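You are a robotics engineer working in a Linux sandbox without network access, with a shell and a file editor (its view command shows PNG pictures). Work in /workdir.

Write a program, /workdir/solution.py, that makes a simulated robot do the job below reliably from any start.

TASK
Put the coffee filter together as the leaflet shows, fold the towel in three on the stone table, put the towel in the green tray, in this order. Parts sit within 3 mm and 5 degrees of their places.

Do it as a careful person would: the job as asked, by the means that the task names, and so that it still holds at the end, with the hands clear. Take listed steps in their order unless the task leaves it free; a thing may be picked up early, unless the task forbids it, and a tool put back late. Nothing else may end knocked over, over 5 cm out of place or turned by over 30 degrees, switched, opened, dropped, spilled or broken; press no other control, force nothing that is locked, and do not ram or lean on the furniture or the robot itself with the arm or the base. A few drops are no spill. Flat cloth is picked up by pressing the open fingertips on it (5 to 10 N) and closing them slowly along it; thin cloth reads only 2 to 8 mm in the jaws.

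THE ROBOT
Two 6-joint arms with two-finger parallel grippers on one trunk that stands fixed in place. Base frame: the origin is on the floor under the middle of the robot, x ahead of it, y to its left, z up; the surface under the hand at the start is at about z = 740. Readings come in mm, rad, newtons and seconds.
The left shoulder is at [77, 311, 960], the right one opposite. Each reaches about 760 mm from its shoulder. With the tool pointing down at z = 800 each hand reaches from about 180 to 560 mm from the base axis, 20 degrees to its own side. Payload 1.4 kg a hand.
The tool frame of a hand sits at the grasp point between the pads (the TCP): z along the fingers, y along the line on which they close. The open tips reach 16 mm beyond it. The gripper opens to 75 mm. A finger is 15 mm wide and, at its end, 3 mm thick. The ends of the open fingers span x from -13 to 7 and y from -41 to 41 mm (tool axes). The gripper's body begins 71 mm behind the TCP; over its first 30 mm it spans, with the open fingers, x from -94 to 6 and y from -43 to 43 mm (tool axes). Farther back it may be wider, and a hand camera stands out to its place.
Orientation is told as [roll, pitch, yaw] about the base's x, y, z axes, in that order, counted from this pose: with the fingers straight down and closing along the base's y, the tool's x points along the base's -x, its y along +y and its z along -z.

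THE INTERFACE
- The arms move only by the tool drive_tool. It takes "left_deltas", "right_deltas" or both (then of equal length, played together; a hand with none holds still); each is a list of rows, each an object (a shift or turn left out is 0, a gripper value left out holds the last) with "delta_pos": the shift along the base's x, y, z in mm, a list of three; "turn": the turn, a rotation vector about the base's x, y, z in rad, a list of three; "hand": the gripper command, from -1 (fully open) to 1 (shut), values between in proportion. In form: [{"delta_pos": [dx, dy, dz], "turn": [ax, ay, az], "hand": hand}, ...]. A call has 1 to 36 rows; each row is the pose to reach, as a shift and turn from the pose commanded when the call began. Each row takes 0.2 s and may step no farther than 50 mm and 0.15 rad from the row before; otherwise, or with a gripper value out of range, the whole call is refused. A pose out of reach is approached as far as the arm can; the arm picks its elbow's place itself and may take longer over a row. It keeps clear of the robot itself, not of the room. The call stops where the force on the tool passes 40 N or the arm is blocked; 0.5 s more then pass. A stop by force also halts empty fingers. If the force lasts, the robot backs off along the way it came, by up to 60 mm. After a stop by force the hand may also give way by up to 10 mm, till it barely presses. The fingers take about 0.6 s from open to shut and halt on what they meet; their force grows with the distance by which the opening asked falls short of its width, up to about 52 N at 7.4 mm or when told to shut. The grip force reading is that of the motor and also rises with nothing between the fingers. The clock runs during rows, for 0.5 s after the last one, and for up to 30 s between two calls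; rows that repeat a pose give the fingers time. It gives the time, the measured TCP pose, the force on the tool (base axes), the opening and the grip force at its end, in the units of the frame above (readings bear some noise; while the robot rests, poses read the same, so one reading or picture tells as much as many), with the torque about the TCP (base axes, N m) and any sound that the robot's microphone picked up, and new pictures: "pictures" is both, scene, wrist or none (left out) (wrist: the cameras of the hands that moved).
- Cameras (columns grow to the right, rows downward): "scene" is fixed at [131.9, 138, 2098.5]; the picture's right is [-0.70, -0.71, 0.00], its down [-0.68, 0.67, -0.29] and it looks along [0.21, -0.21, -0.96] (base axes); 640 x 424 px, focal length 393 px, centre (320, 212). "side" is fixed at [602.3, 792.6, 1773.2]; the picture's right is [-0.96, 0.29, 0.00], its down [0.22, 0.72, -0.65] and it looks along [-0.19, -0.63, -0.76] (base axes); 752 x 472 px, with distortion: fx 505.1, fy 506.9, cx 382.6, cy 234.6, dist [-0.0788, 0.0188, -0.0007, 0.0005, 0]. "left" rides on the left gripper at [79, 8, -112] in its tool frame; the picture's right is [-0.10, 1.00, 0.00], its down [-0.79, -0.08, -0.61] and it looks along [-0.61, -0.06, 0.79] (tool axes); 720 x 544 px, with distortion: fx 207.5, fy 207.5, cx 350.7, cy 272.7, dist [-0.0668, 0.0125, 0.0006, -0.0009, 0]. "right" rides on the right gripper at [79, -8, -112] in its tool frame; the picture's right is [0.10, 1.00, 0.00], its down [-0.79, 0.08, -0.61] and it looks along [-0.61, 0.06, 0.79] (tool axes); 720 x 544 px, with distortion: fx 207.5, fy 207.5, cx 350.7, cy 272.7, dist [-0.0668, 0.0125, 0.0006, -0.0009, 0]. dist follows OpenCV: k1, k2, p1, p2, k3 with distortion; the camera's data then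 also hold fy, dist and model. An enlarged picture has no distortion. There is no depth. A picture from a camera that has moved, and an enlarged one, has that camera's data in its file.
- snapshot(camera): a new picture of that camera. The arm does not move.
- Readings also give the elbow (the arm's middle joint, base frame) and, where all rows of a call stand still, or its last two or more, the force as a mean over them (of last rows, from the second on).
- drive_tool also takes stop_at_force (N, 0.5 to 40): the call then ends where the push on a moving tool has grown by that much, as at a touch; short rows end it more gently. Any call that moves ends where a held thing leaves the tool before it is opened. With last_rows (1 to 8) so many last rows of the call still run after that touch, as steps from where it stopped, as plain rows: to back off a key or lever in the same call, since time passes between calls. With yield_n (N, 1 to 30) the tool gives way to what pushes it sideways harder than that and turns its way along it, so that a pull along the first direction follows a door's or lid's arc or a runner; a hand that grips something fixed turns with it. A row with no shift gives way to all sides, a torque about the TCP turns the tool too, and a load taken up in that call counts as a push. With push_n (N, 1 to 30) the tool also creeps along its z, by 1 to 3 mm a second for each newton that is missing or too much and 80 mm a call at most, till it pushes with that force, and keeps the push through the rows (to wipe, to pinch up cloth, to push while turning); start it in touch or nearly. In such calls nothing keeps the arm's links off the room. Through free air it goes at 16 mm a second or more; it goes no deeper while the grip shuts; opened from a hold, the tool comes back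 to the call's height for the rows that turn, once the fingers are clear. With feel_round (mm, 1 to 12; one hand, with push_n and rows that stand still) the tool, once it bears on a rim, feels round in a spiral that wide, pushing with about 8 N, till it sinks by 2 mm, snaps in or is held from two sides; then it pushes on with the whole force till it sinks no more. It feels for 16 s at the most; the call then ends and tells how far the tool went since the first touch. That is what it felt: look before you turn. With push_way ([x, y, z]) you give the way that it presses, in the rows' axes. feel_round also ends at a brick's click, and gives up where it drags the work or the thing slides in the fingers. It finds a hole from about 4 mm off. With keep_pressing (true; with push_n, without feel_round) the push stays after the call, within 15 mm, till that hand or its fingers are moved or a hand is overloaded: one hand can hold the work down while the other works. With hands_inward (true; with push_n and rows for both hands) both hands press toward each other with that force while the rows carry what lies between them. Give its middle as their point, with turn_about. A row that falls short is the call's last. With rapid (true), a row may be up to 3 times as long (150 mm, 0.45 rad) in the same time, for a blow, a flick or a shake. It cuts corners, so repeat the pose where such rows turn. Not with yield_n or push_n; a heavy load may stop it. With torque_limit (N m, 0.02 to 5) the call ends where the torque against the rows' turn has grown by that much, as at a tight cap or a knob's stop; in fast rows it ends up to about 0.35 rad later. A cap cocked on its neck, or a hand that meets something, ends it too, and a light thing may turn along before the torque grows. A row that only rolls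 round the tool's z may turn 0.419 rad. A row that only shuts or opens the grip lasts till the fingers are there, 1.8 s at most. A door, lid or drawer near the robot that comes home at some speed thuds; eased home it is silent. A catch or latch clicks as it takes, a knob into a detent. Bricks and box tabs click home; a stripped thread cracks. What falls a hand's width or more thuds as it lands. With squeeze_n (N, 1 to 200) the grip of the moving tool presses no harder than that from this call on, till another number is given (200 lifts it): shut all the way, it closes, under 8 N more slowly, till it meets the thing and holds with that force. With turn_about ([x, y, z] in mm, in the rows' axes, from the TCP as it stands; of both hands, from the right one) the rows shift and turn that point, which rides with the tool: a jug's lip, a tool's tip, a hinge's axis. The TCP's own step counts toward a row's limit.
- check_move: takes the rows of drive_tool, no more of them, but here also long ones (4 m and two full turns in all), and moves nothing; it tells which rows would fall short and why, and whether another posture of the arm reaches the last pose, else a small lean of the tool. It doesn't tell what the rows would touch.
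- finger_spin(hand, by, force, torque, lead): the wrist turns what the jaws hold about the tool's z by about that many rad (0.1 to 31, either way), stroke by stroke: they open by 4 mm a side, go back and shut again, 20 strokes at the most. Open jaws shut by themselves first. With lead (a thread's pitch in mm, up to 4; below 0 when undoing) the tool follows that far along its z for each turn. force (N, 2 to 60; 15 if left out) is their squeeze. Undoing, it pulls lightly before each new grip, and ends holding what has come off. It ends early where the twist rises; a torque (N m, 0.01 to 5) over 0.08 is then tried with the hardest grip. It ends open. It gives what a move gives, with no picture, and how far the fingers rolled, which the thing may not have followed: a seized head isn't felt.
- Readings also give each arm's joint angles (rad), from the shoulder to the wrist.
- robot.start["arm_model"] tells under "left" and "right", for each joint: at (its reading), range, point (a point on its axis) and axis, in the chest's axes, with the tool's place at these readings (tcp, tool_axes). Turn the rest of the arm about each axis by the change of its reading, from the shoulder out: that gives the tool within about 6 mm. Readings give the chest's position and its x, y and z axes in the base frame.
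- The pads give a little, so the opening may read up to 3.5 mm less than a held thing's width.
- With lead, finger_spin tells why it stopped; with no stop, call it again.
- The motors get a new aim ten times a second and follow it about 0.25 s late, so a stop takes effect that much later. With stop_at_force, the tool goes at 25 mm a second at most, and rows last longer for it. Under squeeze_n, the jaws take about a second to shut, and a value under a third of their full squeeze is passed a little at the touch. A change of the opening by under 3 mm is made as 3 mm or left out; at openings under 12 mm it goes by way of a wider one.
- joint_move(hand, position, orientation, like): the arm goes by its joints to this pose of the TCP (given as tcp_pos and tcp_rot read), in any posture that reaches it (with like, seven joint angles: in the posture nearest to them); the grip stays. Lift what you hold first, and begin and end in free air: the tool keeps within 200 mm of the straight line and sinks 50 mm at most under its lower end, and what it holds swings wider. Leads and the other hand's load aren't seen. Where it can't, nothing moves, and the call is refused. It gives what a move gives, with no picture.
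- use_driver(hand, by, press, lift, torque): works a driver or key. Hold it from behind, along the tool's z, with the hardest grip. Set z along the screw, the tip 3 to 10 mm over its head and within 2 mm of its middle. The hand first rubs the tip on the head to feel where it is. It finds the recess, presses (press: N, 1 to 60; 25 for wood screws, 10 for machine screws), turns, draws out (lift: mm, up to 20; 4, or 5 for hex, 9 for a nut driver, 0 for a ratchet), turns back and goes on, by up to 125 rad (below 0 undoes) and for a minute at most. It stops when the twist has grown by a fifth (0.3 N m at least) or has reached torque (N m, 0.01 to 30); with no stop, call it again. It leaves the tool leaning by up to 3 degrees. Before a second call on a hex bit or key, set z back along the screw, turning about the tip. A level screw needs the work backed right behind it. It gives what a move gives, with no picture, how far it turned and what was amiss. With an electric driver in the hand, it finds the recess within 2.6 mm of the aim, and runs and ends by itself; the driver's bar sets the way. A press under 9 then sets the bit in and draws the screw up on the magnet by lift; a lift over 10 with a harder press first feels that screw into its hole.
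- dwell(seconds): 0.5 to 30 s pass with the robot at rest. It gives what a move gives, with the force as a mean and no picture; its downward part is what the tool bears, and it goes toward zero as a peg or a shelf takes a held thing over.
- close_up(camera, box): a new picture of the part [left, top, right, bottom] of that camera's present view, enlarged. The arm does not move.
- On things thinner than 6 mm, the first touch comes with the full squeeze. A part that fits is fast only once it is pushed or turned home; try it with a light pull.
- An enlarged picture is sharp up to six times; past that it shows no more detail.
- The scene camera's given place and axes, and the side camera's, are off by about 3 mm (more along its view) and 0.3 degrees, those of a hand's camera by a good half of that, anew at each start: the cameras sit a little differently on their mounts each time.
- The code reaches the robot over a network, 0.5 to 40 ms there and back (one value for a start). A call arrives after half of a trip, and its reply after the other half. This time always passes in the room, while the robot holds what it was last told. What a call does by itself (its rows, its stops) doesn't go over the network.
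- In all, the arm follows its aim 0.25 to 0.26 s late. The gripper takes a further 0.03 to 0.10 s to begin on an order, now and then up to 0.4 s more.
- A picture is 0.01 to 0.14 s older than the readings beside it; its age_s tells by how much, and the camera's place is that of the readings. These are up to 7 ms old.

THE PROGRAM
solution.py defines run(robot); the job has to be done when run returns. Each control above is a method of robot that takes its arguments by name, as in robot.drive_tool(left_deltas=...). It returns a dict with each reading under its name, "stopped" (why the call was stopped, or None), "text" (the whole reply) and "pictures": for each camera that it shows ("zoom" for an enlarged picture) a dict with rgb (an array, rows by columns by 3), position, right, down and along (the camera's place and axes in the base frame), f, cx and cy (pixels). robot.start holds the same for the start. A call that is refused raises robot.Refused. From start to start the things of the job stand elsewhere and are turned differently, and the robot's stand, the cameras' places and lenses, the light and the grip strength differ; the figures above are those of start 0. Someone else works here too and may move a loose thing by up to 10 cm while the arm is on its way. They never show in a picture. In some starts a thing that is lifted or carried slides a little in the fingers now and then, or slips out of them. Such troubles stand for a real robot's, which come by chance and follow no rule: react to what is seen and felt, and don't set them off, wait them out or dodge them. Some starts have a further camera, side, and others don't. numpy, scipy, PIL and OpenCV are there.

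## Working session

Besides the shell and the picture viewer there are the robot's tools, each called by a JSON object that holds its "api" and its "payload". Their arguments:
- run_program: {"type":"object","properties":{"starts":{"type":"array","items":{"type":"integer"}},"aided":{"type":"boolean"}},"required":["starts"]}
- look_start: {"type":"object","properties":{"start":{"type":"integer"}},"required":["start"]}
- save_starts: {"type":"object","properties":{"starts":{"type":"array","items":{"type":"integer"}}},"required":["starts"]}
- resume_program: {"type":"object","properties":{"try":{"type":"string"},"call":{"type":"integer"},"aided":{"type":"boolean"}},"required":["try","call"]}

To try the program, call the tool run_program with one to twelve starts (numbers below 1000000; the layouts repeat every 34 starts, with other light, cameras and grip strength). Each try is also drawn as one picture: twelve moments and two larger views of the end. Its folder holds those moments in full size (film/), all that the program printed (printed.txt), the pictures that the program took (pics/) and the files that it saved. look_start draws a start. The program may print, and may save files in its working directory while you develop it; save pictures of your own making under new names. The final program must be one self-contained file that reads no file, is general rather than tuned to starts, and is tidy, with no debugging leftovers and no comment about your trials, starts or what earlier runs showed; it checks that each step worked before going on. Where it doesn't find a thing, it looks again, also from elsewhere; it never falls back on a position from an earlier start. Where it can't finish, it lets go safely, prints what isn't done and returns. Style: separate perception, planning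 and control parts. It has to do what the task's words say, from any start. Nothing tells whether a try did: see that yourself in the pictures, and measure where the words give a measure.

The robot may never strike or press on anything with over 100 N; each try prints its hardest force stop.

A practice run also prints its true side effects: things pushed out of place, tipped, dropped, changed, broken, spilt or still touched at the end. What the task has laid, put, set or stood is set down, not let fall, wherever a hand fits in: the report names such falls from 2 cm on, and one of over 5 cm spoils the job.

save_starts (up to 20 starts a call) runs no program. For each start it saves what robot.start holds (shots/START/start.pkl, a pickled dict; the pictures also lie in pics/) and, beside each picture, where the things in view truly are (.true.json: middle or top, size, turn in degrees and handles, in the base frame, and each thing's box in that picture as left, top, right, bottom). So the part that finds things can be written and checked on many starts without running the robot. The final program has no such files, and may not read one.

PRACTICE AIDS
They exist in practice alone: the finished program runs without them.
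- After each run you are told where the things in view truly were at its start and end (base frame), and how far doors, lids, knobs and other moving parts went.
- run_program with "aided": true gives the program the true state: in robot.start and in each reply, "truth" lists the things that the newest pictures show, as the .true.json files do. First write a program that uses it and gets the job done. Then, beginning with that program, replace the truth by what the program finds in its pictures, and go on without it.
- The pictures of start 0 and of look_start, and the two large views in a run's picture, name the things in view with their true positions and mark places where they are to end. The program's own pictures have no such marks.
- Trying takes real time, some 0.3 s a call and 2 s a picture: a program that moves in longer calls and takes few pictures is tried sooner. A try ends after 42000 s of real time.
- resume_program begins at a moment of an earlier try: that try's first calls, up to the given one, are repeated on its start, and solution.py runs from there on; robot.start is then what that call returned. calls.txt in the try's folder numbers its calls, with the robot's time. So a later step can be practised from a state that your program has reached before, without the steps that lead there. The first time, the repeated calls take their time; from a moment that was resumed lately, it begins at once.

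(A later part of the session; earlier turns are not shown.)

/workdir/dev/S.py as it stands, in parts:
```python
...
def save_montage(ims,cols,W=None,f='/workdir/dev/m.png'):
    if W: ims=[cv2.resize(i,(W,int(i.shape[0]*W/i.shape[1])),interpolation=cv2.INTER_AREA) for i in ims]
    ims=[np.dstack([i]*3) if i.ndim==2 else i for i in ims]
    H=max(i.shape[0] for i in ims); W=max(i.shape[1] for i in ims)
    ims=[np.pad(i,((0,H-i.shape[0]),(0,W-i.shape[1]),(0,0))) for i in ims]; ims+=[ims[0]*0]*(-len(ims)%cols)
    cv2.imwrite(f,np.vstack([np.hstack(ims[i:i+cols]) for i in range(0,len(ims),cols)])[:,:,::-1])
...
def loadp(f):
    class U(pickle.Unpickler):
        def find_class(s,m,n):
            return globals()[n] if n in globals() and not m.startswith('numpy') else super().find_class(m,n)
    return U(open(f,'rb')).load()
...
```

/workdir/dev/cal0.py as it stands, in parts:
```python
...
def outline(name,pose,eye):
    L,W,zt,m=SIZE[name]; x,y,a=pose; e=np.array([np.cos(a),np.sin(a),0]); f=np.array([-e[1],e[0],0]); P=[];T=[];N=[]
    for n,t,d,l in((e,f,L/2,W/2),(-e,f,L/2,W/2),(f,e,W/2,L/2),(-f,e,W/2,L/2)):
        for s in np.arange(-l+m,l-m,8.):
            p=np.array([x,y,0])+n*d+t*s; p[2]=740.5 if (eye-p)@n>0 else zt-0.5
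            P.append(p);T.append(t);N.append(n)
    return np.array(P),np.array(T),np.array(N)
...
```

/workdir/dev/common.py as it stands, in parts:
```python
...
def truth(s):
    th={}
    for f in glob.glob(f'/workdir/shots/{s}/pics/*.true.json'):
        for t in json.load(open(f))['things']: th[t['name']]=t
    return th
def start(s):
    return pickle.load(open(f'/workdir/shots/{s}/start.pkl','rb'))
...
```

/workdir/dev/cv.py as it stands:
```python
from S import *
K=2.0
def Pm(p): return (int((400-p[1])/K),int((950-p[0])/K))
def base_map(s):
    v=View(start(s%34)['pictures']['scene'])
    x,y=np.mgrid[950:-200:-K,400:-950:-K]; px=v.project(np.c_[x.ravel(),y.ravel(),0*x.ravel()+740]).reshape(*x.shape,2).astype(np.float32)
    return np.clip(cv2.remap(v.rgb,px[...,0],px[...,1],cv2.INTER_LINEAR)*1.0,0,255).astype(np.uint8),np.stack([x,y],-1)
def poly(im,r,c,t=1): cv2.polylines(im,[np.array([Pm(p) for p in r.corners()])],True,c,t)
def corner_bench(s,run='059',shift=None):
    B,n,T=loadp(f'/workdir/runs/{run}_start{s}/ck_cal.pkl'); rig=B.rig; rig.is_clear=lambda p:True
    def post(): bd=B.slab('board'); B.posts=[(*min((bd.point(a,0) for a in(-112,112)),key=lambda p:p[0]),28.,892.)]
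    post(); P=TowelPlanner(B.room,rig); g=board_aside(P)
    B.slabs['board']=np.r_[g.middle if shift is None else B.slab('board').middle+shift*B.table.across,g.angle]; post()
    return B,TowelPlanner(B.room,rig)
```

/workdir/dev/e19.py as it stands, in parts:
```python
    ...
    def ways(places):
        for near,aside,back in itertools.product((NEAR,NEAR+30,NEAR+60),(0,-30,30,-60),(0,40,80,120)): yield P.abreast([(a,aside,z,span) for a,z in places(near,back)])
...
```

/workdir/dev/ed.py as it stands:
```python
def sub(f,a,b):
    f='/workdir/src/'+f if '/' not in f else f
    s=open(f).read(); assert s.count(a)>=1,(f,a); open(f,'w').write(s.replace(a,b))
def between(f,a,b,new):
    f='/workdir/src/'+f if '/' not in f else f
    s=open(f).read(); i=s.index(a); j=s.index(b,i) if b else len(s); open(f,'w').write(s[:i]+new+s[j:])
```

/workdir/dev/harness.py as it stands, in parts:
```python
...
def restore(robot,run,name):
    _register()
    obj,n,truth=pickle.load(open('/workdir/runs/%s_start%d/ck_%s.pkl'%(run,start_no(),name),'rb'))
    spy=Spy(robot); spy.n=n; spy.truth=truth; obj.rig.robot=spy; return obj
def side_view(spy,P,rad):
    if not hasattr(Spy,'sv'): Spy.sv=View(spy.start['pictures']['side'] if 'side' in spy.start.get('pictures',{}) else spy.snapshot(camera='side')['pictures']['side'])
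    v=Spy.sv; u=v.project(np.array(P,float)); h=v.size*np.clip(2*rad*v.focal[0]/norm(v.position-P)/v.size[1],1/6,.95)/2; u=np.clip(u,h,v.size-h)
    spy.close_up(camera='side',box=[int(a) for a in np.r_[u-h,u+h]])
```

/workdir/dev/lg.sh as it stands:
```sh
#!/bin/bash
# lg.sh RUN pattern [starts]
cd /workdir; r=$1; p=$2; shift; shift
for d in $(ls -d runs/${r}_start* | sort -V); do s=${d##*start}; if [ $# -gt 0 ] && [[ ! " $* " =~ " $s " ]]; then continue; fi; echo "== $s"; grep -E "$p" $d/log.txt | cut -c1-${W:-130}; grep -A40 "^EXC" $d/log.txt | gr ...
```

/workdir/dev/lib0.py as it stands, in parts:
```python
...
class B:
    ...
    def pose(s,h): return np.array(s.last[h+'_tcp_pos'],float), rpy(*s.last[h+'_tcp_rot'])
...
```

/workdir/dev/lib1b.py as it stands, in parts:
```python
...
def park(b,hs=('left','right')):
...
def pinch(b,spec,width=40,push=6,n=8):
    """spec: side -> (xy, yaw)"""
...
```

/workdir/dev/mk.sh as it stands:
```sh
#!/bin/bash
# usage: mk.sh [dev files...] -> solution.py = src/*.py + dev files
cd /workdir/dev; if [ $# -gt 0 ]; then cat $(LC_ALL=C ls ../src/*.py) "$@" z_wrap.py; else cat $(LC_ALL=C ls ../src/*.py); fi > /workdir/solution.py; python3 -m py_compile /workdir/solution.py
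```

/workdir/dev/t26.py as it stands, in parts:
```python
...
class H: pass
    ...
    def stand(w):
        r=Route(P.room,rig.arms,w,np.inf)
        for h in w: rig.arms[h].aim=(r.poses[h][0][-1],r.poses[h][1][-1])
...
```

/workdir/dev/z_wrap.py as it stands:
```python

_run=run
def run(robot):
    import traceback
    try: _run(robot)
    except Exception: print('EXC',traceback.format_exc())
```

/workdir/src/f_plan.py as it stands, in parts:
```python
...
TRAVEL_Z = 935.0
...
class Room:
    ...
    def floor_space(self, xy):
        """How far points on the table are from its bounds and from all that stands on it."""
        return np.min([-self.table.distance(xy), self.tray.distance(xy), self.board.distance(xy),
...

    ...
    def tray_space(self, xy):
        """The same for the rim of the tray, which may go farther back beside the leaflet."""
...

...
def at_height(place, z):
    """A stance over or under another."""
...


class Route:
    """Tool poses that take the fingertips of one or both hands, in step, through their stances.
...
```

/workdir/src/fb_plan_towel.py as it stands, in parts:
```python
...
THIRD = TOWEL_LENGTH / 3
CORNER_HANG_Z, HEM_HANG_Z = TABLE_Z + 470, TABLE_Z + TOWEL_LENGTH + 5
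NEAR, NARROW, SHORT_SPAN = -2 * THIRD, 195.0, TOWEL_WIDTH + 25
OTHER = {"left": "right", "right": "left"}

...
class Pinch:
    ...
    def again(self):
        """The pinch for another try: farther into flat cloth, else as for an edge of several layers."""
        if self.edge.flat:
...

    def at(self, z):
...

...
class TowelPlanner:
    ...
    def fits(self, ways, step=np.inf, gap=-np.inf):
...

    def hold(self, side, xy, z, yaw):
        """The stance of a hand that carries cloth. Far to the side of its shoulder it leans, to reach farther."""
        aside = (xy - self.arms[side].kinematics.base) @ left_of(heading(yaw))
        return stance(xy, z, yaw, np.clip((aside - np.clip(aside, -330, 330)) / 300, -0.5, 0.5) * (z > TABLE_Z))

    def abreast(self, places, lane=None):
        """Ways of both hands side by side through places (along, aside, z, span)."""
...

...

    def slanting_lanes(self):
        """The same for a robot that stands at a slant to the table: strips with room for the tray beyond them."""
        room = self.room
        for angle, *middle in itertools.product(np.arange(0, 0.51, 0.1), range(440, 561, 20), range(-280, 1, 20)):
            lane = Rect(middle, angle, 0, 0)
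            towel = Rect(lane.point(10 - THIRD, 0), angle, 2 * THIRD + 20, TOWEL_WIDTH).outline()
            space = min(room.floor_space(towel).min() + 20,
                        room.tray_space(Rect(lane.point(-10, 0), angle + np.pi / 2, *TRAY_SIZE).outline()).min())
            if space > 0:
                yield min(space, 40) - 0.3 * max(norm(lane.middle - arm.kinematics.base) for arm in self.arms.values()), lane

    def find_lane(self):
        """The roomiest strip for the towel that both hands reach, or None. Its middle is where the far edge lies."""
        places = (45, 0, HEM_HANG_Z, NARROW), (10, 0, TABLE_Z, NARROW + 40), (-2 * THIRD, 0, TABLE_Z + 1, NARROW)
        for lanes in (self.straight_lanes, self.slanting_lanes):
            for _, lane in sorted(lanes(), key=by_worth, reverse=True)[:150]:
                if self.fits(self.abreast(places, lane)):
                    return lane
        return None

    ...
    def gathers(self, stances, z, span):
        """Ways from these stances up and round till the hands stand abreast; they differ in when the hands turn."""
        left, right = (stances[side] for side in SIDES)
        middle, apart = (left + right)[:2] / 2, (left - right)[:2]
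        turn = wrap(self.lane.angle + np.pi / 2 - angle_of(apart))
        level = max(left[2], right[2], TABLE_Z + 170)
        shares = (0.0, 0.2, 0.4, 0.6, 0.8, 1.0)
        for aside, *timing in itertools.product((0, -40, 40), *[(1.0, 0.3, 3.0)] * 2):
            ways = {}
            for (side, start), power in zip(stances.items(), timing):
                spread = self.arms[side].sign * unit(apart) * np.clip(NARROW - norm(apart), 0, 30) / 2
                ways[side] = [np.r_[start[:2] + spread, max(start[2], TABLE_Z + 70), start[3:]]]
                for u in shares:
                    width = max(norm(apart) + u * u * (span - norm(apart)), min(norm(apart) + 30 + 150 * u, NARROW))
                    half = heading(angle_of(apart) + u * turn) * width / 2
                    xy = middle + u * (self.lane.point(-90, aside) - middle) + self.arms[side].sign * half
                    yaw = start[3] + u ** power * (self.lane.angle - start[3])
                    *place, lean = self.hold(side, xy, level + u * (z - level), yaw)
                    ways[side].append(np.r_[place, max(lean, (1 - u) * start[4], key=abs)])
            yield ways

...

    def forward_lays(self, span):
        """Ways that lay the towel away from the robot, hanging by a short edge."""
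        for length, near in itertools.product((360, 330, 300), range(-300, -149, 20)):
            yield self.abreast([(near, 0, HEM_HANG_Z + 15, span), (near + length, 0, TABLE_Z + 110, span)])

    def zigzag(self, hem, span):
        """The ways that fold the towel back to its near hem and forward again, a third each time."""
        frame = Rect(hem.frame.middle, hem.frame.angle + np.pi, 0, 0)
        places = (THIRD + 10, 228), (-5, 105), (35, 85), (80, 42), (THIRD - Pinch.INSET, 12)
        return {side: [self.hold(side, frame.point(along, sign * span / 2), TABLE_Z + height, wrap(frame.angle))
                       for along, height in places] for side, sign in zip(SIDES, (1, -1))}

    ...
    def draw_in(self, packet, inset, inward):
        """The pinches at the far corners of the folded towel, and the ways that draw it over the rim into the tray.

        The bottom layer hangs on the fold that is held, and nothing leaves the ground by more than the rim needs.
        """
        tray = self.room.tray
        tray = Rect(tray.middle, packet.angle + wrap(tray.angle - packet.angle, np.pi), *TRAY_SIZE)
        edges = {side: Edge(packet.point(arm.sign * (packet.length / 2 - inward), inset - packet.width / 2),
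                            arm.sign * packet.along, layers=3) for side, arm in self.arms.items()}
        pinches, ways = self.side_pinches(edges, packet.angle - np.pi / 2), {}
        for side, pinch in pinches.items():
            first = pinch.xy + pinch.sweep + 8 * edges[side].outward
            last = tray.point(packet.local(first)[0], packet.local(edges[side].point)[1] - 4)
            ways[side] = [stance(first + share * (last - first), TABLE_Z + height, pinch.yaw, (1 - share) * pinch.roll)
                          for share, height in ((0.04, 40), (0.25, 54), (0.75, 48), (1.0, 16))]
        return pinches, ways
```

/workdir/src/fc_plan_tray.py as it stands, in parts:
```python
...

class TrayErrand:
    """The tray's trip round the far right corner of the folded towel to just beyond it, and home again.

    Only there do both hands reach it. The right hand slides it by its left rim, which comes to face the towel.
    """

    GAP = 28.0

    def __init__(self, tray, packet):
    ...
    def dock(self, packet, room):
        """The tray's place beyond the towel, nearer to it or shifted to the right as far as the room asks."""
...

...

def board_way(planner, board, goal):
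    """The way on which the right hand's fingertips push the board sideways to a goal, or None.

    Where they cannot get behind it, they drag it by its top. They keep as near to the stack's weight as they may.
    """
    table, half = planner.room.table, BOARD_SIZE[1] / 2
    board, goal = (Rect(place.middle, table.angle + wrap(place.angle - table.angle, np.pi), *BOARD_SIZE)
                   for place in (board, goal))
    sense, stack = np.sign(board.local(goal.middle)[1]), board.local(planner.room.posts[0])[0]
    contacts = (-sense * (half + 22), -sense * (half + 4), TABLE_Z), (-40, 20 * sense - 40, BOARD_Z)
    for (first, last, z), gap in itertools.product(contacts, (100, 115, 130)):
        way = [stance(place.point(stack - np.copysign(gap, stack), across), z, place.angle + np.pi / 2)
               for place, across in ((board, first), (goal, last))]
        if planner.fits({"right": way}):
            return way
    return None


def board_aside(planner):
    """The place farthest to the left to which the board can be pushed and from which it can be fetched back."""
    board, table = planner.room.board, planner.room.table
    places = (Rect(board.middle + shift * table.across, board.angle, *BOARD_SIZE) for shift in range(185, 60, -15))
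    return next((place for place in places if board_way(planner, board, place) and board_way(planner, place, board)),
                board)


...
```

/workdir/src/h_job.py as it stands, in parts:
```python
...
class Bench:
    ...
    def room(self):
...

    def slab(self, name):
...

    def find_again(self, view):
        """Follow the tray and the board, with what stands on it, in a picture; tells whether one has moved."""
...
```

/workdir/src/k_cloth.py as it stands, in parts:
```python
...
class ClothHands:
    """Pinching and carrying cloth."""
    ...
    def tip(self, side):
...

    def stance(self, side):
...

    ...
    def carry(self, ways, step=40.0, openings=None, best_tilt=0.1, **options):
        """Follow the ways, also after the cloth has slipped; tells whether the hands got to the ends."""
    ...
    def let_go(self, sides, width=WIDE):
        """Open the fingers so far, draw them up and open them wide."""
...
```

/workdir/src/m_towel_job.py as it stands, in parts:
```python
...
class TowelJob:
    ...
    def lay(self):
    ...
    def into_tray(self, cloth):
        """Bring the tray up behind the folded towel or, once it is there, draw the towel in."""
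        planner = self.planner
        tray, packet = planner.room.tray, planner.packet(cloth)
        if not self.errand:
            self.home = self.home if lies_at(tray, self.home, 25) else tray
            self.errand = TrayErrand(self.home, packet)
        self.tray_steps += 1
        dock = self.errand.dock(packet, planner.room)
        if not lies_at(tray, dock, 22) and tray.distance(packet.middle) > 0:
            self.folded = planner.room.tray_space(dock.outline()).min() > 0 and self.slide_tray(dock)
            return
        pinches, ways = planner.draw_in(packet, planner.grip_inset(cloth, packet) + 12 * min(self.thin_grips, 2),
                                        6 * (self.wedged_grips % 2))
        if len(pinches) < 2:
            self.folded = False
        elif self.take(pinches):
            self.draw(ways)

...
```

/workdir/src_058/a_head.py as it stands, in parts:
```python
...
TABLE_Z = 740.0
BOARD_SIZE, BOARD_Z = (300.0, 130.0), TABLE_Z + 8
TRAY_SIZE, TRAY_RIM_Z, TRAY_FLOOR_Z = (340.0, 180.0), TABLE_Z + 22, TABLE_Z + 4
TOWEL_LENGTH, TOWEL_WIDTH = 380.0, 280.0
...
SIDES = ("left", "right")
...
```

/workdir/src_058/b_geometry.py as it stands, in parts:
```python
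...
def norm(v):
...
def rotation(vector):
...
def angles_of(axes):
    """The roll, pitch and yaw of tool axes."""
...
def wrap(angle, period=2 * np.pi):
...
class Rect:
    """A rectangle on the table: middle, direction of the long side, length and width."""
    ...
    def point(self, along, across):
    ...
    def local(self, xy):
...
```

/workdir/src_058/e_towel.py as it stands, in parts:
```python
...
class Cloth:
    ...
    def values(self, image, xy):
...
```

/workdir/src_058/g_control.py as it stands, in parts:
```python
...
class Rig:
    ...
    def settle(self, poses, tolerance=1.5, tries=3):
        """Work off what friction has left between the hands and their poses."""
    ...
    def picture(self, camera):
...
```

View /workdir/dev/m.png

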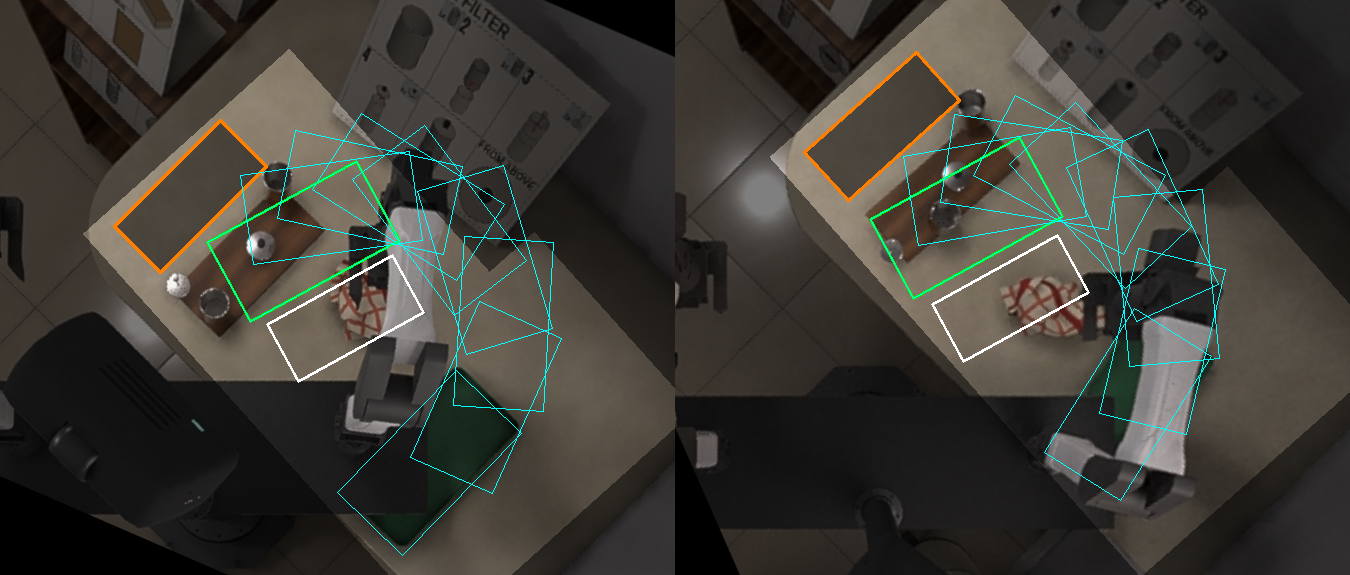

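```bash
cd /workdir/dev; cat > /tmp/p.py <<'EOF'
from ed import *
sub('fb_plan_towel.py','''            ways[side] = [stance(first + share * (last - first), TABLE_Z + height, pinch.yaw, (1 - share) * pinch.roll)
                          for share, height in ((0.04, 40), (0.25, 54), (0.75, 48), (1.0, 16))]''','''            ways[side] = [self.hold(side, first + u * (last - first), TABLE_Z + height, pinch.yaw, (1 - u) * pinch.roll)
                          for u, height in ((0.04, 40), (0.25, 54), (0.75, 48), (1.0, 16))]''')
sub('fb_plan_towel.py','''    def hold(self, side, xy, z, yaw):''','''    def hold(self, side, xy, z, yaw, roll=0.0):''')
sub('fb_plan_towel.py','''        return stance(xy, z, yaw, np.clip((aside - np.clip(aside, -330, 330)) / 300, -0.5, 0.5) * (z > TABLE_Z))''','''        lean = np.clip((aside - np.clip(aside, -330, 330)) / 150, -1, 1) * np.interp(z - TABLE_Z, (0, 1, 400), LEANS)
        return stance(xy, z, yaw, max(lean, roll, key=abs))''')
sub('fb_plan_towel.py','''                    *place, lean = self.hold(side, xy, level + u * (z - level), yaw)
                    ways[side].append(np.r_[place, max(lean, (1 - u) * start[4], key=abs)])''','''                    ways[side].append(self.hold(side, xy, level + u * (z - level), yaw, (1 - u) * start[4]))''')
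sub('fb_plan_towel.py','''OTHER = {''','''LEANS = (0, 0.5, 0.8)
OTHER = {''')
EOF
PYTHONPATH=.:$PYTHONPATH python3 /tmp/p.py
cat > t80.py <<'EOF'
from cv import *
s=int(sys.argv[1])
B,P=corner_bench(s); room=B.room; home=B.slabs['tray'].copy(); res=[]
for a,x,y in itertools.product(np.arange(0,0.81,0.1),range(420,601,20),range(-280,1,20)):
    L=P.lane=Rect((x,y),a,0,0); B.slabs['tray']=home.copy(); P.room=room=B.room
    towel=Rect(L.point(10-THIRD,0),a,2*THIRD+20,TOWEL_WIDTH).outline()
    f=room.floor_space(towel).min(); d=room.tray_space(Rect(L.point(-10,0),a+np.pi/2,*TRAY_SIZE).outline()).min()
    if f<-20 or d<0: continue
    if not P.fits(P.abreast([(45,0,HEM_HANG_Z,NARROW),(-2*THIRD,0,TABLE_Z+1,NARROW)])): continue
    r=Route(room,P.arms,P.abreast([(10,0,TABLE_Z,250)]),np.inf)
    if r.lack>0: continue
    th=abs(r.tilts['left']).max()
    w=next((w for w in P.forward_lays(250) if P.fits(w)),None)
    if not w: continue
    n0,n1=[int(L.local(q)[0]) for q in w['left']]
    o=[];ok=0
    for da,dy,dt in ((0,0,0),(25,15,.1),(25,-15,-.1),(-25,-15,0)):
        B.slabs['tray']=home.copy(); pk=Rect(L.point(n1-60-190+da,dy),a+np.pi/2+dt,285,130); E=TrayErrand(B.slab('tray'),pk); dk=E.dock(pk,B.room); sp=B.room.tray_space(dk.outline()).min()
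        B.slabs['tray']=np.r_[dk.middle,dk.angle]; P.room=B.room; pi,ways=P.draw_in(pk,24,0)
        if len(pi)==2:
            r=Route(P.room,P.arms,{k:[pi[k].at(TABLE_Z)]+ways[k] for k in pi},np.inf); t=abs(r.tilts['left']).max(); o.append('%d/%d/%.2f'%(sp,r.lack,t)); ok+=(sp>0 and r.lack<=0 and t<.7)
        else: o.append('%d/NOP'%sp)
    res.append((ok-th,'%.1f %d %d floor %d dock %d hemtilt %.2f fwd %d..%d'%(a,x,y,f,d,th,n0,n1),o))
for r in sorted(res,reverse=True)[:25]: print(s,*r[1:])
print(len(res))
EOF
(python3 t80.py 48 > /tmp/a48.txt &  python3 t80.py 66 > /tmp/a66.txt; wait); cat /tmp/a48.txt /tmp/a66.txt; ./lg.sh 057 '^(PACKET)' | head -20
```

```text
48 0.2 480 -240 floor 42 dock 11 hemtilt 0.65 fwd -240..60 ['15/0/0.10', '1/0/0.10', '-19/0/0.45', '18/0/0.10']
48 0.0 460 -240 floor 39 dock 9 hemtilt 0.50 fwd -220..80 ['11/0/0.45', '-9/0/0.40', '-8/0/0.75', '21/0/0.35']
48 0.1 480 -240 floor 48 dock 2 hemtilt 0.60 fwd -240..59 ['13/0/0.25', '-1/0/0.25', '-14/0/0.60', '20/0/0.20']
48 0.0 460 -260 floor 54 dock 21 hemtilt 0.60 fwd -220..80 ['11/0/0.45', '-7/0/0.35', '-22/1/0.80', '17/0/0.35']
48 0.0 480 -260 floor 40 dock 8 hemtilt 0.70 fwd -240..60 ['11/0/0.45', '-7/0/0.35', '-22/1/0.80', '17/0/0.35']
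48 0.6 500 -180 floor 63 dock 5 hemtilt 0.35 fwd -240..119 ['-32/NOP', '-54/NOP', '-55/NOP', '-12/NOP']
48 0.5 500 -200 floor 48 dock 5 hemtilt 0.60 fwd -240..119 ['-32/NOP', '-49/NOP', '-53/NOP', '-12/NOP']
7
66 0.5 540 -160 floor -2 dock 26 hemtilt 0.50 fwd -300..60 ['27/0/0.10', '19/NOP', '20/0/0.40', '36/0/0.10']
66 0.5 500 -200 floor 0 dock 30 hemtilt 0.60 fwd -240..119 ['28/0/0.10', '18/0/0.10', '19/0/0.55', '53/NOP']
66 0.4 540 -180 floor -8 dock 31 hemtilt 0.60 fwd -300..59 ['29/0/0.10', '19/NOP', '20/0/0.45', '43/0/0.10']
66 0.4 520 -200 floor -6 dock 38 hemtilt 0.65 fwd -280..79 ['38/0/0.10', '18/NOP', '21/0/0.40', '51/0/0.10']
66 0.3 540 -200 floor -12 dock 31 hemtilt 0.70 fwd -300..60 ['29/0/0.15', '19/NOP', '22/0/0.55', '53/0/0.15']
66 0.8 560 -100 floor 16 dock 2 hemtilt 0.10 fwd -300..60 ['9/0/0.10', '-27/NOP', '-10/NOP', '23/0/0.10']
66 0.8 540 -120 floor 18 dock 9 hemtilt 0.10 fwd -280..80 ['17/0/0.10', '-20/NOP', '-1/NOP', '24/0/0.10']
66 0.8 520 -140 floor 20 dock 10 hemtilt 0.10 fwd -240..120 ['6/0/0.10', '-30/NOP', '-13/NOP', '20/0/0.10']
66 0.7 540 -120 floor 13 dock 12 hemtilt 0.10 fwd -300..60 ['22/NOP', '10/NOP', '13/0/0.40', '26/0/0.10']
66 0.7 520 -140 floor 15 dock 14 hemtilt 0.10 fwd -260..99 ['24/NOP', '0/NOP', '2/0/0.45', '29/0/0.10']
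66 0.6 500 -160 floor -6 dock 7 hemtilt 0.10 fwd -260..100 ['22/NOP', '20/NOP', '19/0/0.25', '24/0/0.10']
66 0.7 540 -140 floor 28 dock 27 hemtilt 0.30 fwd -280..79 ['28/0/0.10', '5/NOP', '7/NOP', '42/0/0.10']
66 0.7 520 -160 floor 30 dock 29 hemtilt 0.30 fwd -239..119 ['25/0/0.10', '-5/NOP', '-4/3/0.65', '43/0/0.10']
66 0.6 540 -140 floor 4 dock 18 hemtilt 0.30 fwd -299..60 ['19/NOP', '21/NOP', '20/0/0.50', '30/0/0.10']
66 0.6 520 -160 floor 6 dock 20 hemtilt 0.30 fwd -260..100 ['23/0/0.10', '18/NOP', '11/0/0.70', '37/NOP']
66 0.6 500 -180 floor 8 dock 22 hemtilt 0.30 fwd -240..119 ['29/0/0.10', '18/NOP', '18/0/0.60', '41/NOP']
66 0.5 520 -160 floor -16 dock 13 hemtilt 0.30 fwd -280..79 ['18/NOP', '24/NOP', '19/0/0.40', '27/0/0.10']
66 0.5 500 -180 floor -14 dock 15 hemtilt 0.30 fwd -260..100 ['24/NOP', '23/NOP', '20/0/0.30', '33/0/0.10']
66 0.7 560 -120 floor 27 dock 23 hemtilt 0.35 fwd -300..60 ['20/0/0.10', '-2/NOP', '-1/3/0.60', '40/0/0.10']
66 0.5 520 -180 floor -1 dock 28 hemtilt 0.50 fwd -280..79 ['33/0/0.10', '22/NOP', '20/0/0.25', '42/NOP']
66 0.4 560 -160 floor -10 dock 2 hemtilt 0.60 fwd -300..59 ['18/0/0.20', '7/NOP', '17/16/0.85', '29/0/0.10']
66 0.5 560 -160 floor 10 dock 17 hemtilt 0.65 fwd -300..60 ['21/0/0.15', '16/NOP', '18/10/0.80', '41/0/0.10']
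66 0.3 560 -180 floor -13 dock 3 hemtilt 0.70 fwd -300..60 ['20/0/0.35', '11/NOP', '19/10/0.80', '29/0/0.20']
66 0.7 500 -140 floor 2 dock 0 hemtilt 0.10 fwd -239..119 ['20/NOP', '-5/NOP', '-2/0/0.35', '26/0/0.10']
66 0.6 520 -140 floor -8 dock 5 hemtilt 0.10 fwd -280..80 ['18/NOP', '24/NOP', '17/0/0.50', '20/NOP']
33
== 171
== 172
PACKET #408 t464 flaw 5 true [2 0 1 2] hems 278 278 286 x 133 out 410 at [-54 356] z 16
PACKET #424 t489 flaw 5 true [2 0 1 2] hems 278 278 286 x 133 out 155 at [  0 177] z 16
PACKET #467 t561 flaw 15 true [2 3 2 1] hems 276 280 285 x 143 out -13 at [ 4 -3] z 22
== 173
PACKET #506 t569 flaw 18 true [ 2 10 10 10] hems 273 275 295 x 146 out 354 at [-37 297] z 11
PACKET #522 t596 flaw 20 true [ 2 10 10 10] hems 273 275 294 x 148 out 170 at [  1 186] z 11
PACKET #543 t629 flaw 21 true [ 0 11  7 10] hems 269 274 293 x 149 out 167 at [ -6 182] z 11
PACKET #564 t662 flaw 22 true [ 3 15  2 14] hems 262 269 288 x 150 out 165 at [ -3 179] z 11
PACKET #580 t686 flaw 21 true [ 3 15  2 14] hems 262 269 287 x 149 out 173 at [  1 188] z 11
PACKET #601 t720 flaw 21 true [ 4 14  3 15] hems 269 271 288 x 149 out 170 at [  0 185] z 12
PACKET #639 t790 flaw 24 true [ 8 11  9  7] hems 272 281 296 x 152 out 0 at [-6 -9] z 15
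== 174
PACKET #513 t701 flaw 8 true [ 5 20  6 12] hems 266 273 289 x 134 out 439 at [-65 384] z 14
PACKET #529 t728 flaw 8 true [ 5 20  6 12] hems 266 273 290 x 134 out 162 at [  0 184] z 14
PACKET #572 t800 flaw 18 true [4 5 4 5] hems 275 276 284 x 146 out -7 at [ 3 -7] z 17
== 175
PACKET #1154 t1804 flaw 21 true [ 4 23  2 21] hems 255 265 292 x 149 out 447 at [ 78 380] z 28
PACKET #1170 t1832 flaw 20 true [ 4 23  2 21] hems 255 265 290 x 148 out 169 at [ -1 185] z 28
```

```bash
cd /workdir/dev; sed -i 's/for shift in range(185, 60, -15)/for shift in range(230, 60, -15)/' ../src/fc_plan_tray.py
cat > t81.py <<'EOF'
from cv import *
for s in (48,66):
    B0,n,T=loadp(f'/workdir/runs/059_start{s}/ck_cal.pkl'); home=B0.slab('board')
    B,P=corner_bench(s); board=B.slab('board'); print(s,norm(board.middle-home.middle),B.posts)
    table=B.table
    board, goal = (Rect(place.middle, table.angle + wrap(place.angle - table.angle, np.pi), *BOARD_SIZE) for place in (board, home))
    for side in SIDES:
      for pl in (board,goal):
        for ac in (-87,87):
          o=[]
          for gap in (100,115,130):
            r=Route(P.room,P.arms,{side:[stance(pl.point(-112+gap,ac),TABLE_Z,pl.angle+np.pi/2)]},np.inf); o.append('%d/%.2f'%(r.lack,r.tilts[side][-1]))
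          print('  ',side,'aside' if pl is board else 'home',ac,o)
EOF
(python3 t80.py 48 > /tmp/a48.txt &  python3 t81.py; wait); cat /tmp/a48.txt
```

```text
48 230.00000000000003 [(np.float64(510.83911141659206), np.float64(128.40015197296373), 28.0, 892.0)]
   left aside -87 ['103/0.10', '103/0.10', '103/0.10']
   left aside 87 ['44/1.00', '82/1.25', '103/0.10']
   left home -87 ['3/-0.05', '103/0.10', '103/0.10']
   left home 87 ['3/0.15', '103/0.10', '103/0.10']
   right aside -87 ['0/0.25', '0/0.30', '0/0.30']
   right aside 87 ['44/1.00', '44/1.00', '52/1.05']
   right home -87 ['0/0.10', '0/0.10', '0/0.10']
   right home 87 ['0/0.10', '0/0.10', '0/0.10']
66 170.0 [(np.float64(622.1747176711838), np.float64(68.52349228196746), 28.0, 892.0)]
   left aside -87 ['103/0.10', '103/0.10', '103/0.10']
   left aside 87 ['103/0.10', '103/0.10', '103/0.10']
   left home -87 ['103/0.10', '103/0.10', '103/0.10']
   left home 87 ['103/0.10', '103/0.10', '103/0.10']
   right aside -87 ['0/0.55', '0/0.55', '0/0.60']
   right aside 87 ['103/0.10', '103/0.10', '103/0.10']
   right home -87 ['0/0.10', '0/0.10', '0/0.10']
   right home 87 ['0/0.55', '0/0.60', '0/0.60']
48 0.2 480 -220 floor 57 dock 31 hemtilt 0.50 fwd -240..90 ['18/0/0.15', '7/0/0.10', '-20/0/0.50', '18/0/0.10']
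48 0.1 480 -220 floor 49 dock 33 hemtilt 0.50 fwd -240..89 ['14/0/0.35', '0/0/0.25', '-17/0/0.70', '22/0/0.25']
48 0.0 460 -240 floor 39 dock 36 hemtilt 0.50 fwd -220..80 ['21/0/0.45', '16/0/0.30', '-8/0/0.75', '26/0/0.35']
48 0.2 500 -220 floor 43 dock 17 hemtilt 0.60 fwd -260..70 ['15/0/0.15', '5/0/0.10', '-23/2/0.50', '14/0/0.10']
48 0.1 500 -220 floor 49 dock 19 hemtilt 0.60 fwd -260..70 ['15/0/0.35', '0/0/0.30', '-19/0/0.70', '20/0/0.25']
48 0.1 480 -240 floor 48 dock 18 hemtilt 0.60 fwd -240..59 ['22/0/0.20', '21/0/0.10', '-14/0/0.60', '20/0/0.20']
48 0.0 480 -240 floor 53 dock 23 hemtilt 0.60 fwd -240..60 ['21/0/0.45', '16/0/0.30', '-8/0/0.75', '26/0/0.35']
48 0.0 460 -260 floor 54 dock 21 hemtilt 0.60 fwd -220..80 ['11/0/0.45', '16/0/0.30', '-22/1/0.80', '17/0/0.35']
48 0.3 500 -220 floor 39 dock 16 hemtilt 0.65 fwd -260..70 ['14/0/0.10', '16/0/0.10', '-24/6/0.40', '11/0/0.10']
48 0.2 480 -240 floor 42 dock 16 hemtilt 0.65 fwd -240..60 ['18/0/0.10', '25/0/0.10', '-19/0/0.45', '18/0/0.10']
48 0.1 520 -220 floor 36 dock 4 hemtilt 0.65 fwd -280..49 ['16/0/0.35', '0/0/0.30', '-20/0/0.70', '19/0/0.25']
48 0.0 500 -240 floor 42 dock 9 hemtilt 0.65 fwd -260..40 ['21/0/0.45', '16/0/0.30', '-8/0/0.75', '26/0/0.35']
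48 0.2 520 -220 floor 30 dock 4 hemtilt 0.70 fwd -280..50 ['11/0/0.15', '7/0/0.10', '-26/4/0.55', '11/0/0.15']
48 0.2 500 -240 floor 29 dock 2 hemtilt 0.70 fwd -260..40 ['15/0/0.10', '28/0/0.10', '-22/1/0.50', '15/0/0.10']
48 0.1 500 -240 floor 35 dock 5 hemtilt 0.70 fwd -260..40 ['20/0/0.25', '21/0/0.10', '-16/0/0.60', '18/0/0.20']
48 0.0 480 -260 floor 40 dock 8 hemtilt 0.70 fwd -240..60 ['11/0/0.45', '16/0/0.30', '-22/1/0.80', '17/0/0.35']
48 0.7 500 -100 floor 72 dock 9 hemtilt 0.10 fwd -280..79 ['2/0/0.10', '-18/0/0.35', '-26/17/0.10', '22/0/0.15']
48 0.5 500 -140 floor 71 dock 7 hemtilt 0.10 fwd -280..79 ['11/0/0.10', '-8/0/0.10', '-14/8/0.20', '22/0/0.10']
48 0.1 460 -160 floor -8 dock 5 hemtilt 0.15 fwd -240..120 ['2/0/0.40', '-24/0/0.35', '-14/0/0.70', '21/0/0.30']
48 0.4 500 -160 floor 65 dock 8 hemtilt 0.20 fwd -280..79 ['10/0/0.10', '-3/3/0.10', '-12/1/0.25', '24/0/0.10']
48 0.1 460 -180 floor 6 dock 19 hemtilt 0.25 fwd -240..120 ['4/0/0.40', '-14/0/0.40', '-14/0/0.70', '18/0/0.30']
48 0.2 480 -180 floor 32 dock 14 hemtilt 0.30 fwd -260..100 ['6/0/0.20', '-10/0/0.25', '-13/0/0.55', '19/0/0.10']
48 0.1 480 -180 floor 19 dock 5 hemtilt 0.30 fwd -260..99 ['3/0/0.40', '-13/0/0.35', '-12/0/0.70', '20/0/0.30']
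48 0.1 460 -200 floor 21 dock 33 hemtilt 0.30 fwd -240..120 ['5/0/0.40', '-12/0/0.35', '-14/0/0.70', '19/0/0.30']
48 0.0 460 -180 floor -4 dock 11 hemtilt 0.30 fwd -260..100 ['20/0/0.50', '-2/0/0.45', '3/0/0.75', '22/0/0.35']
60
```

```bash
cd /workdir/dev; cat > /tmp/p.py <<'EOF'
from ed import *
f='fb_plan_towel.py'
between(f,'    def slanting_lanes(self):','    def find_lane(self):','''    def slanting_lanes(self):
        """The same for a robot that stands at a slant to the table: strips with room for the tray beyond them."""
        room, bases = self.room, [arm.kinematics.base for arm in self.arms.values()]
        for angle, *middle in itertools.product(np.arange(0, 0.71, 0.1), range(440, 561, 20), range(-280, 1, 20)):
            lane = Rect(middle, angle, 0, 0)
            towel = Rect(lane.point(10 - THIRD, 0), angle, 2 * THIRD + 20, TOWEL_WIDTH).outline()
            space = min(room.floor_space(towel).min() + 20,
                        room.tray_space(Rect(lane.point(-10, 0), angle + np.pi / 2, *TRAY_SIZE).outline()).min())
            if space > 0 and self.fits(self.abreast([(-260, 0, HEM_HANG_Z + 15, 250)], lane)):
                yield min(space, 40) - 0.6 * max(norm(lane.middle - base) for base in bases), lane

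''')
between(f,'    def forward_lays(self, span):','    def zigzag(','''    def forward_lays(self, span):
        """Ways that lay the towel away from the robot by a short edge; first those that leave room for the tray."""
        def is_cramped(end):
            packet = Rect(self.lane.point(end - 250, 0), self.lane.angle + np.pi / 2, TOWEL_WIDTH, THIRD)
            return self.room.tray_space(tray_dock(packet, self.room).outline()).min() < 17

        lays = [(near, near + length) for length in (360, 330, 300) for near in range(-300, -149, 20)]
        for near, end in sorted(lays, key=lambda lay: is_cramped(lay[1] + 15)):
            yield self.abreast([(near, 0, HEM_HANG_Z + 15, span), (end, 0, TABLE_Z + 110, span)])

''')
f='fc_plan_tray.py'
between(f,'class TrayErrand:','def board_way(','''TRAY_GAP = 28.0


def tray_dock(packet, room):
    """The tray's place beyond the folded towel, nearer to it or shifted sideways as far as the room asks."""
    docks = [Rect(packet.point(-aside, -(packet.width + TRAY_SIZE[1]) / 2 - gap), packet.angle, *TRAY_SIZE)
             for aside in (*range(0, 81, 10), -15, -30, -45) for gap in (TRAY_GAP, TRAY_GAP - 8)]
    return max(docks, key=lambda dock: min(room.tray_space(dock.outline()).min(), 18))


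class TrayErrand:
    """The tray's trip round the far right corner of the folded towel to just beyond it, and home again.

    Only there do both hands reach it. The right hand slides it by its left rim, which comes to face the towel.
    Where the passage is too narrow, it raises that rim over the towel's corner.
    """

    TIPPED = 0.33

    def __init__(self, tray, packet):
        self.home = Rect(tray.middle, packet.angle - np.pi / 2 + wrap(tray.angle - packet.angle + np.pi / 2, np.pi),
                         *TRAY_SIZE)
        self.pivot = packet.point(-packet.length / 2, -packet.width / 2)
        self.half_turned = (self.home.angle + packet.angle) / 2

    def courses(self, tray, goal, overlap):
        """Series of places that lead the tray to a goal; they differ in how far back it is kept while it turns.

        A place is told by the tray's angle and by where the towel's corner lies in the tray's frame.
        """
        mean, beside = self.half_turned, TRAY_SIZE[1] / 2 - overlap
        start = Rect(tray.middle, mean + wrap(tray.angle - mean, np.pi), *TRAY_SIZE)
        first, last = ((place.angle, *place.local(self.pivot)) for place in (start, goal))
        across, sense = max(first, last), 1 if last > first else -1
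        turns = [[(mean, along, beside)] for along in (0, 30, -30, 60, -60, 90)]
        turns += [[(mean, half, beside), (across[0], full, across[2])][::sense]
                  for half, full in ((30, 0), (90, 90), (130, 130))]
        for stops in turns if abs(goal.angle - start.angle) > 0.6 else [[]]:
            legs = [np.linspace(a, b, 5)[1:] for a, b in zip([first] + stops, stops + [last])]
            yield [Rect(Rect(self.pivot, angle, 0, 0).point(-along, -aside), angle, *TRAY_SIZE)
                   for angle, along, aside in np.concatenate([[first]] + legs)]

    @staticmethod
    def rim_stance(place, grip, tipped=0.0):
        """The stance of the hand on the tray's left rim, with the tray tipped about its right edge."""
        across, height = rotation([tipped, 0, 0])[1:, 1:] @ [TRAY_SIZE[1] - 1.5, TRAY_FLOOR_Z + 6 - TABLE_Z]
        return stance(place.point(grip, across - TRAY_SIZE[1] / 2), TABLE_Z + height, place.angle, tipped)

    def ways(self, planner, goal, overlap):
        """The hand's stances on the courses that have room, those with the least tilt first."""
        room, choices = planner.room, []
        for course in self.courses(room.tray, goal, overlap):
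            space = room.tray_space(np.array([place.outline() for place in course[2:-1]])).min()
            steps = [(place, 0.0) for place in course]
            if overlap > 0 and goal is not self.home:
                steps[2:-1] = [(place, self.TIPPED) for place in course[2:]]
            for grip in (0, -40, -80, 40, -120, 90, 120) if space > 0 else ():
                way = [self.rim_stance(place, grip, tipped) for place, tipped in steps]
                route = Route(room, planner.arms, {"right": way}, np.inf)
                if route.lack <= 0:
                    choices.append((abs(route.tilts["right"]).max() + abs(grip) / 300 - min(space, 45) / 100, way))
        return [way for _, way in sorted(choices, key=by_worth)]

    def way(self, planner, goal):
        """The best clear way on which the hand slides the tray to a goal, or None."""
        ways = (way for overlap in (-TRAY_GAP, 30, 65, 100) for way in self.ways(planner, goal, overlap))
        return next((way for way in ways if planner.fits({"right": [at_height(way[0], TRAVEL_Z)] + way}, 60.0)), None)


''')
sub('m_towel_job.py','dock = self.errand.dock(packet, planner.room)','dock = tray_dock(packet, planner.room)')
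EOF
PYTHONPATH=.:$PYTHONPATH python3 /tmp/p.py; grep -n "def attitude" -A12 ../src/b_geometry.py
cat > t79.py <<'EOF'
from cv import *
ims=[]
for s in (48,66):
    B,P=corner_bench(s); L=P.lane; im,xy=base_map(s); room=B.room
    print(s,L.middle,L.angle,P.tail_lines)
    for sp in (200,250,330,380,440):
        w=next((w for w in P.lays(sp) if P.fits(w)),None); print('  lay',sp,w and [np.r_[L.local(a),a[2]-740,a[4]*10].astype(int).tolist() for a in w['left']])
    w=next((w for w in P.forward_lays(250) if P.fits(w)),None); print('  fwd',w and [np.r_[L.local(a),a[2]-740].astype(int).tolist() for a in w['left']]); end=L.local(w['left'][1])[0]
    im[room.tray_space(xy)<0]//=2; home=B.slabs['tray'].copy()
    for da,dy,dt in ((0,0,0),(18,10,.07),(18,-10,-.07),(-18,-10,0),(-18,10,0)):
        B.slabs['tray']=home.copy(); P.room=room=B.room
        pk=Rect(L.point(end-250+da,dy),L.angle+np.pi/2+dt,285,130); E=TrayErrand(B.slab('tray'),pk); d=tray_dock(pk,room)
        w=E.way(P,d); o='home %.2f dock %d '%(E.home.angle,room.tray_space(d.outline()).min())
        if w: r=Route(P.room,P.arms,{'right':w},np.inf); o+='g%d t%.2f n%d'%(round(d.local(w[-1])[0]),abs(r.tilts['right']).max(),len(w))
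        else: o+="NOWAY"
        o+=' '+str([int(max(room.tray_space(np.array([p.outline() for p in c[2:-1]])).min() for c in E.courses(room.tray,d,ov))) for ov in (-28,30,65,100,130)])
        if da==0:
            poly(im,pk,(255,255,255),2); poly(im,room.board,(255,128,0),2); poly(im,d,(0,255,0),2)
            for c in [next(E.courses(room.tray,d,100))] if not w else []:
                for p in c: poly(im,p,(255,0,0))
            g=w and d.local(w[-1])[0]
            for q in w or []: poly(im,Rect(Rect(q[:2],q[3],0,0).point(-g,-88),q[3],*TRAY_SIZE),(0,255,255) if q[4]==0 else (255,255,0)); cv2.circle(im,Pm(q),4,(255,0,0),-1)
        B.slabs['tray']=np.r_[d.middle,d.angle]; P.room=B.room; pi,ways=P.draw_in(pk,24,0)
        if len(pi)==2: r=Route(P.room,P.arms,{k:[pi[k].at(TABLE_Z)]+ways[k] for k in pi},np.inf); o+=' draw %d t%.2f'%(r.lack,max(abs(t).max() for t in r.tilts.values()))
        else: o+=' NOPINCH'
        if E.way(P,E.home) is None: o+=" NOBACK"
        print('  ',o)
    ims.append(im)
save_montage(ims,2)
EOF
python3 t79.py
```

```text
31:def attitude(roll=0.0, pitch=0.0, yaw=0.0):
32-    """Tool axes (columns) for angles counted from the fingers-down pose."""
33-    angles = np.stack(np.broadcast_arrays(roll, pitch, yaw), -1).astype(float)
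34-    turns = Rotation.from_euler("xyz", angles.reshape(-1, 3)).as_matrix()
35-    return turns.reshape(angles.shape[:-1] + (3, 3)) * [-1.0, 1.0, -1.0]
36-
37-
38-def angles_of(axes):
39-    """The roll, pitch and yaw of tool axes."""
40-    return Rotation.from_matrix(axes * [-1.0, 1.0, -1.0]).as_euler("xyz")
41-
42-
43-def heading(angle):
48 [460. -40.] 0.7000000000000001 {'left': (array([479.33, -62.95]), array([ 223.75, -189.06])), 'right': (array([298.97, -97.18]), array([ 333.32, -380.11]))}
  lay 200 [[130, 70, 400, -6], [-278, 70, 110, -4]]
  lay 250 [[130, 65, 400, -6], [-278, 65, 110, -4]]
  lay 330 [[130, 105, 303, -4], [-253, 104, 40, -2]]
  lay 380 [[130, 130, 270, -2], [-225, 130, 40, -2]]
  lay 440 None
  fwd [[-280, 125, 400], [20, 125, 110]]
   home -0.78 dock 25 NOWAY [-61, -42, -39, -26, -15] NOPINCH NOBACK
   home -0.78 dock 22 NOWAY [-59, -56, -43, -30, -19] NOPINCH NOBACK
   home -0.78 dock 19 NOWAY [-75, -42, -48, -35, -24] draw 0 t0.15 NOBACK
   home -0.78 dock 24 NOWAY [-66, -33, -39, -26, -15] draw 0 t0.30 NOBACK
   home -0.78 dock 24 NOWAY [-48, -34, -26, -13, -2] NOPINCH NOBACK
66 [ 520. -140.] 0.7000000000000001 {'left': (array([531.27, -91.29]), array([ 275.69, -217.4 ])), 'right': (array([431.43, -96.93]), array([ 465.77, -379.86]))}
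  lay 200 [[130, 100, 400, -8], [-278, 100, 110, -5]]
  lay 250 [[89, 125, 400, -8], [-278, 125, 110, -5]]
  lay 330 [[130, 165, 303, -6], [-253, 165, 40, -4]]
  lay 380 [[130, 160, 270, -6], [-253, 160, 40, -5]]
  lay 440 [[130, 160, 239, -6], [-253, 160, 40, -5]]
  fwd [[-260, 125, 400], [99, 125, 110]]
   home -0.56 dock 23 NOWAY [-51, -38, -24, -16, -9] NOPINCH NOBACK
   home -0.56 dock 11 NOWAY [-58, -41, -29, -21, -13] NOPINCH NOBACK
   home -0.56 dock 9 NOWAY [-67, -42, -32, -17, -5] draw 0 t0.75 NOBACK
   home -0.56 dock 24 NOWAY [-59, -32, -23, -9, 3] draw 0 t0.50 NOBACK
   home -0.56 dock 24 NOWAY [-41, -26, -11, 3, 11] NOPINCH
```

View /workdir/dev/m.png

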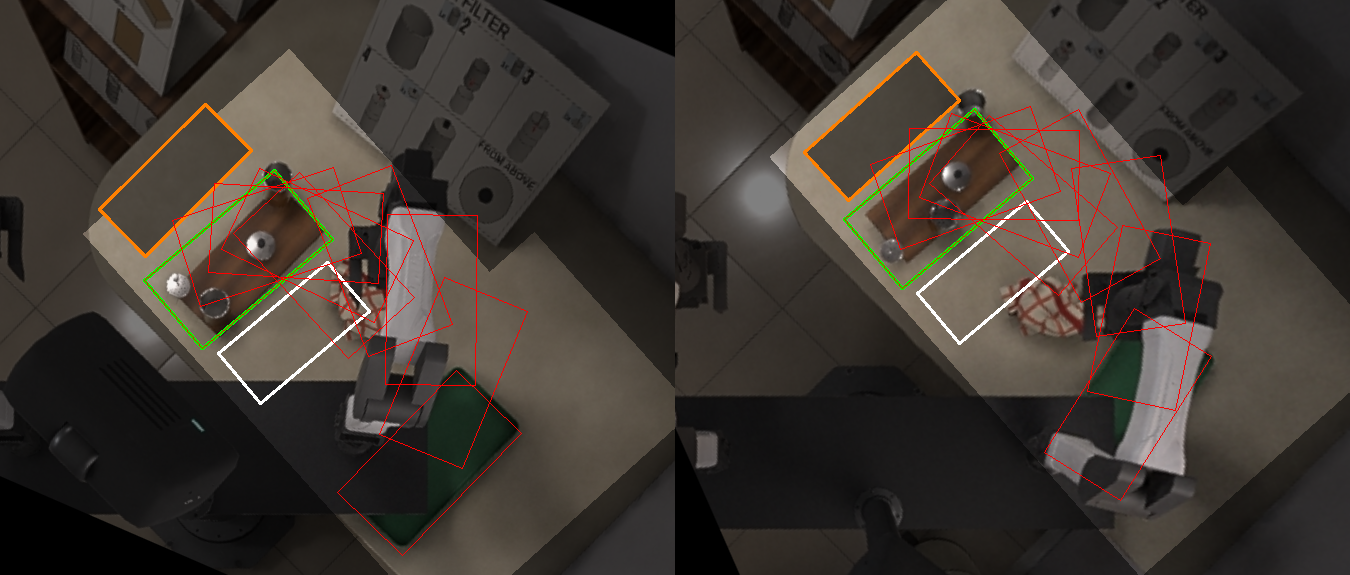

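```bash
cd /workdir/dev; cat e34.py | head -20; cat > e41.py <<'EOF'
def run(robot):
    B=restore(robot,'059','cal'); rig=B.rig; spy=rig.robot; rig.stand({'left':[None]}); H=ClothHands(B); B.posts=[(900,0,10,800)]
    for grip in (0,90,120):
        tr=B.slab('tray'); tr=Rect(tr.middle,-.7+wrap(tr.angle+.7,np.pi),*TRAY_SIZE)
        s=TrayErrand.rim_stance(tr,grip); arm=rig.arms['right']
        H.carry({'right':[at_height(s,z) for z in (TRAVEL_Z,TRAY_RIM_Z+12)]},(45.,35.),{'right':20.}); rig.settle({'right':arm.aim},1.5,2)
        H.carry({'right':[s]},10.,stop_at_force=14.); rig.stand({'right':[0.]*2},squeeze_n=200.)
        if grip==0:
            s=TrayErrand.rim_stance(Rect((330,-560),.2,*TRAY_SIZE),0); H.carry({'right':[at_height(s,s[2]+2)]},25.)
        H.carry({'right':[at_height(s,s[2]+70)]},15.)
        r=spy.dwell(seconds=2); side_view(spy,at(s,800),250); print('LIFT',grip,H.tip('right'),r['right_contact_force'],r['right_wrist_torque'],r['right_opening'],spy.truth['green tray'],np.array(angles_of(arm.pose[1]))*57,np.array(angles_of(arm.aim[1]))*57)
        H.carry({'right':[at_height(s,s[2]+70)+[-40,0,0,-.5,0],at_height(s,s[2]+70)]},25.)
        r=spy.dwell(seconds=8); side_view(spy,at(s,800),250); print('LIFT',grip,H.tip('right'),r['right_opening'],spy.truth['green tray'])
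        H.carry({'right':[s]},15.); H.let_go(['right'],20.); B.park(); B.find_again(rig.picture('scene')); print('DOWN',spy.truth['green tray'],B.slabs['tray'])
EOF
./mk.sh harness.py e41.py
```

```text
def wake(robot,run,name):
    J=restore(robot,run,name); rig=J.rig
    for a in rig.arms.values(): a.read(robot.start); a.aim=a.pose; a.unsure=True
    rig.still=False; DEV['J']=J; return J
CK={161:376,165:413,167:644,162:368,163:371}
_wp=ClothHands.wipe
def dev_wp(self,side,*a):
    J=DEV['J']; t=J.planner.lane; f=lambda:np.c_[t.local(tcorners(J)),tcorners(J)[:,2]-740].astype(int).tolist()
    if side=='left': self.rig.picture('scene'); print('WP before',f())
    else: print('WP press',self.tip('left')[2]-740,self.arms['left'].force)
    _wp(self,side,*a); self.rig.picture('scene'); print('WP',side,f(),t.local(self.tip(side)),self.tip('left')[2]-740,self.arms['left'].force)
    side_top(J,'wp '+side,self.tip('left')/2+self.tip('right')/2-[40,0,0],210)
ClothHands.wipe=dev_wp
def run(robot):
    J=wake(robot,'052','f_%d'%CK[start_no()]); J.home=J.errand.home; DEV['limit']=1e9; J.thin_grips=J.wedged_grips=0
    for k in range(4):
        n=J.thin_grips+J.wedged_grips; J.from_table()
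        if n==J.thin_grips+J.wedged_grips: break
    c=J.survey(); c.fold_flaw()
```

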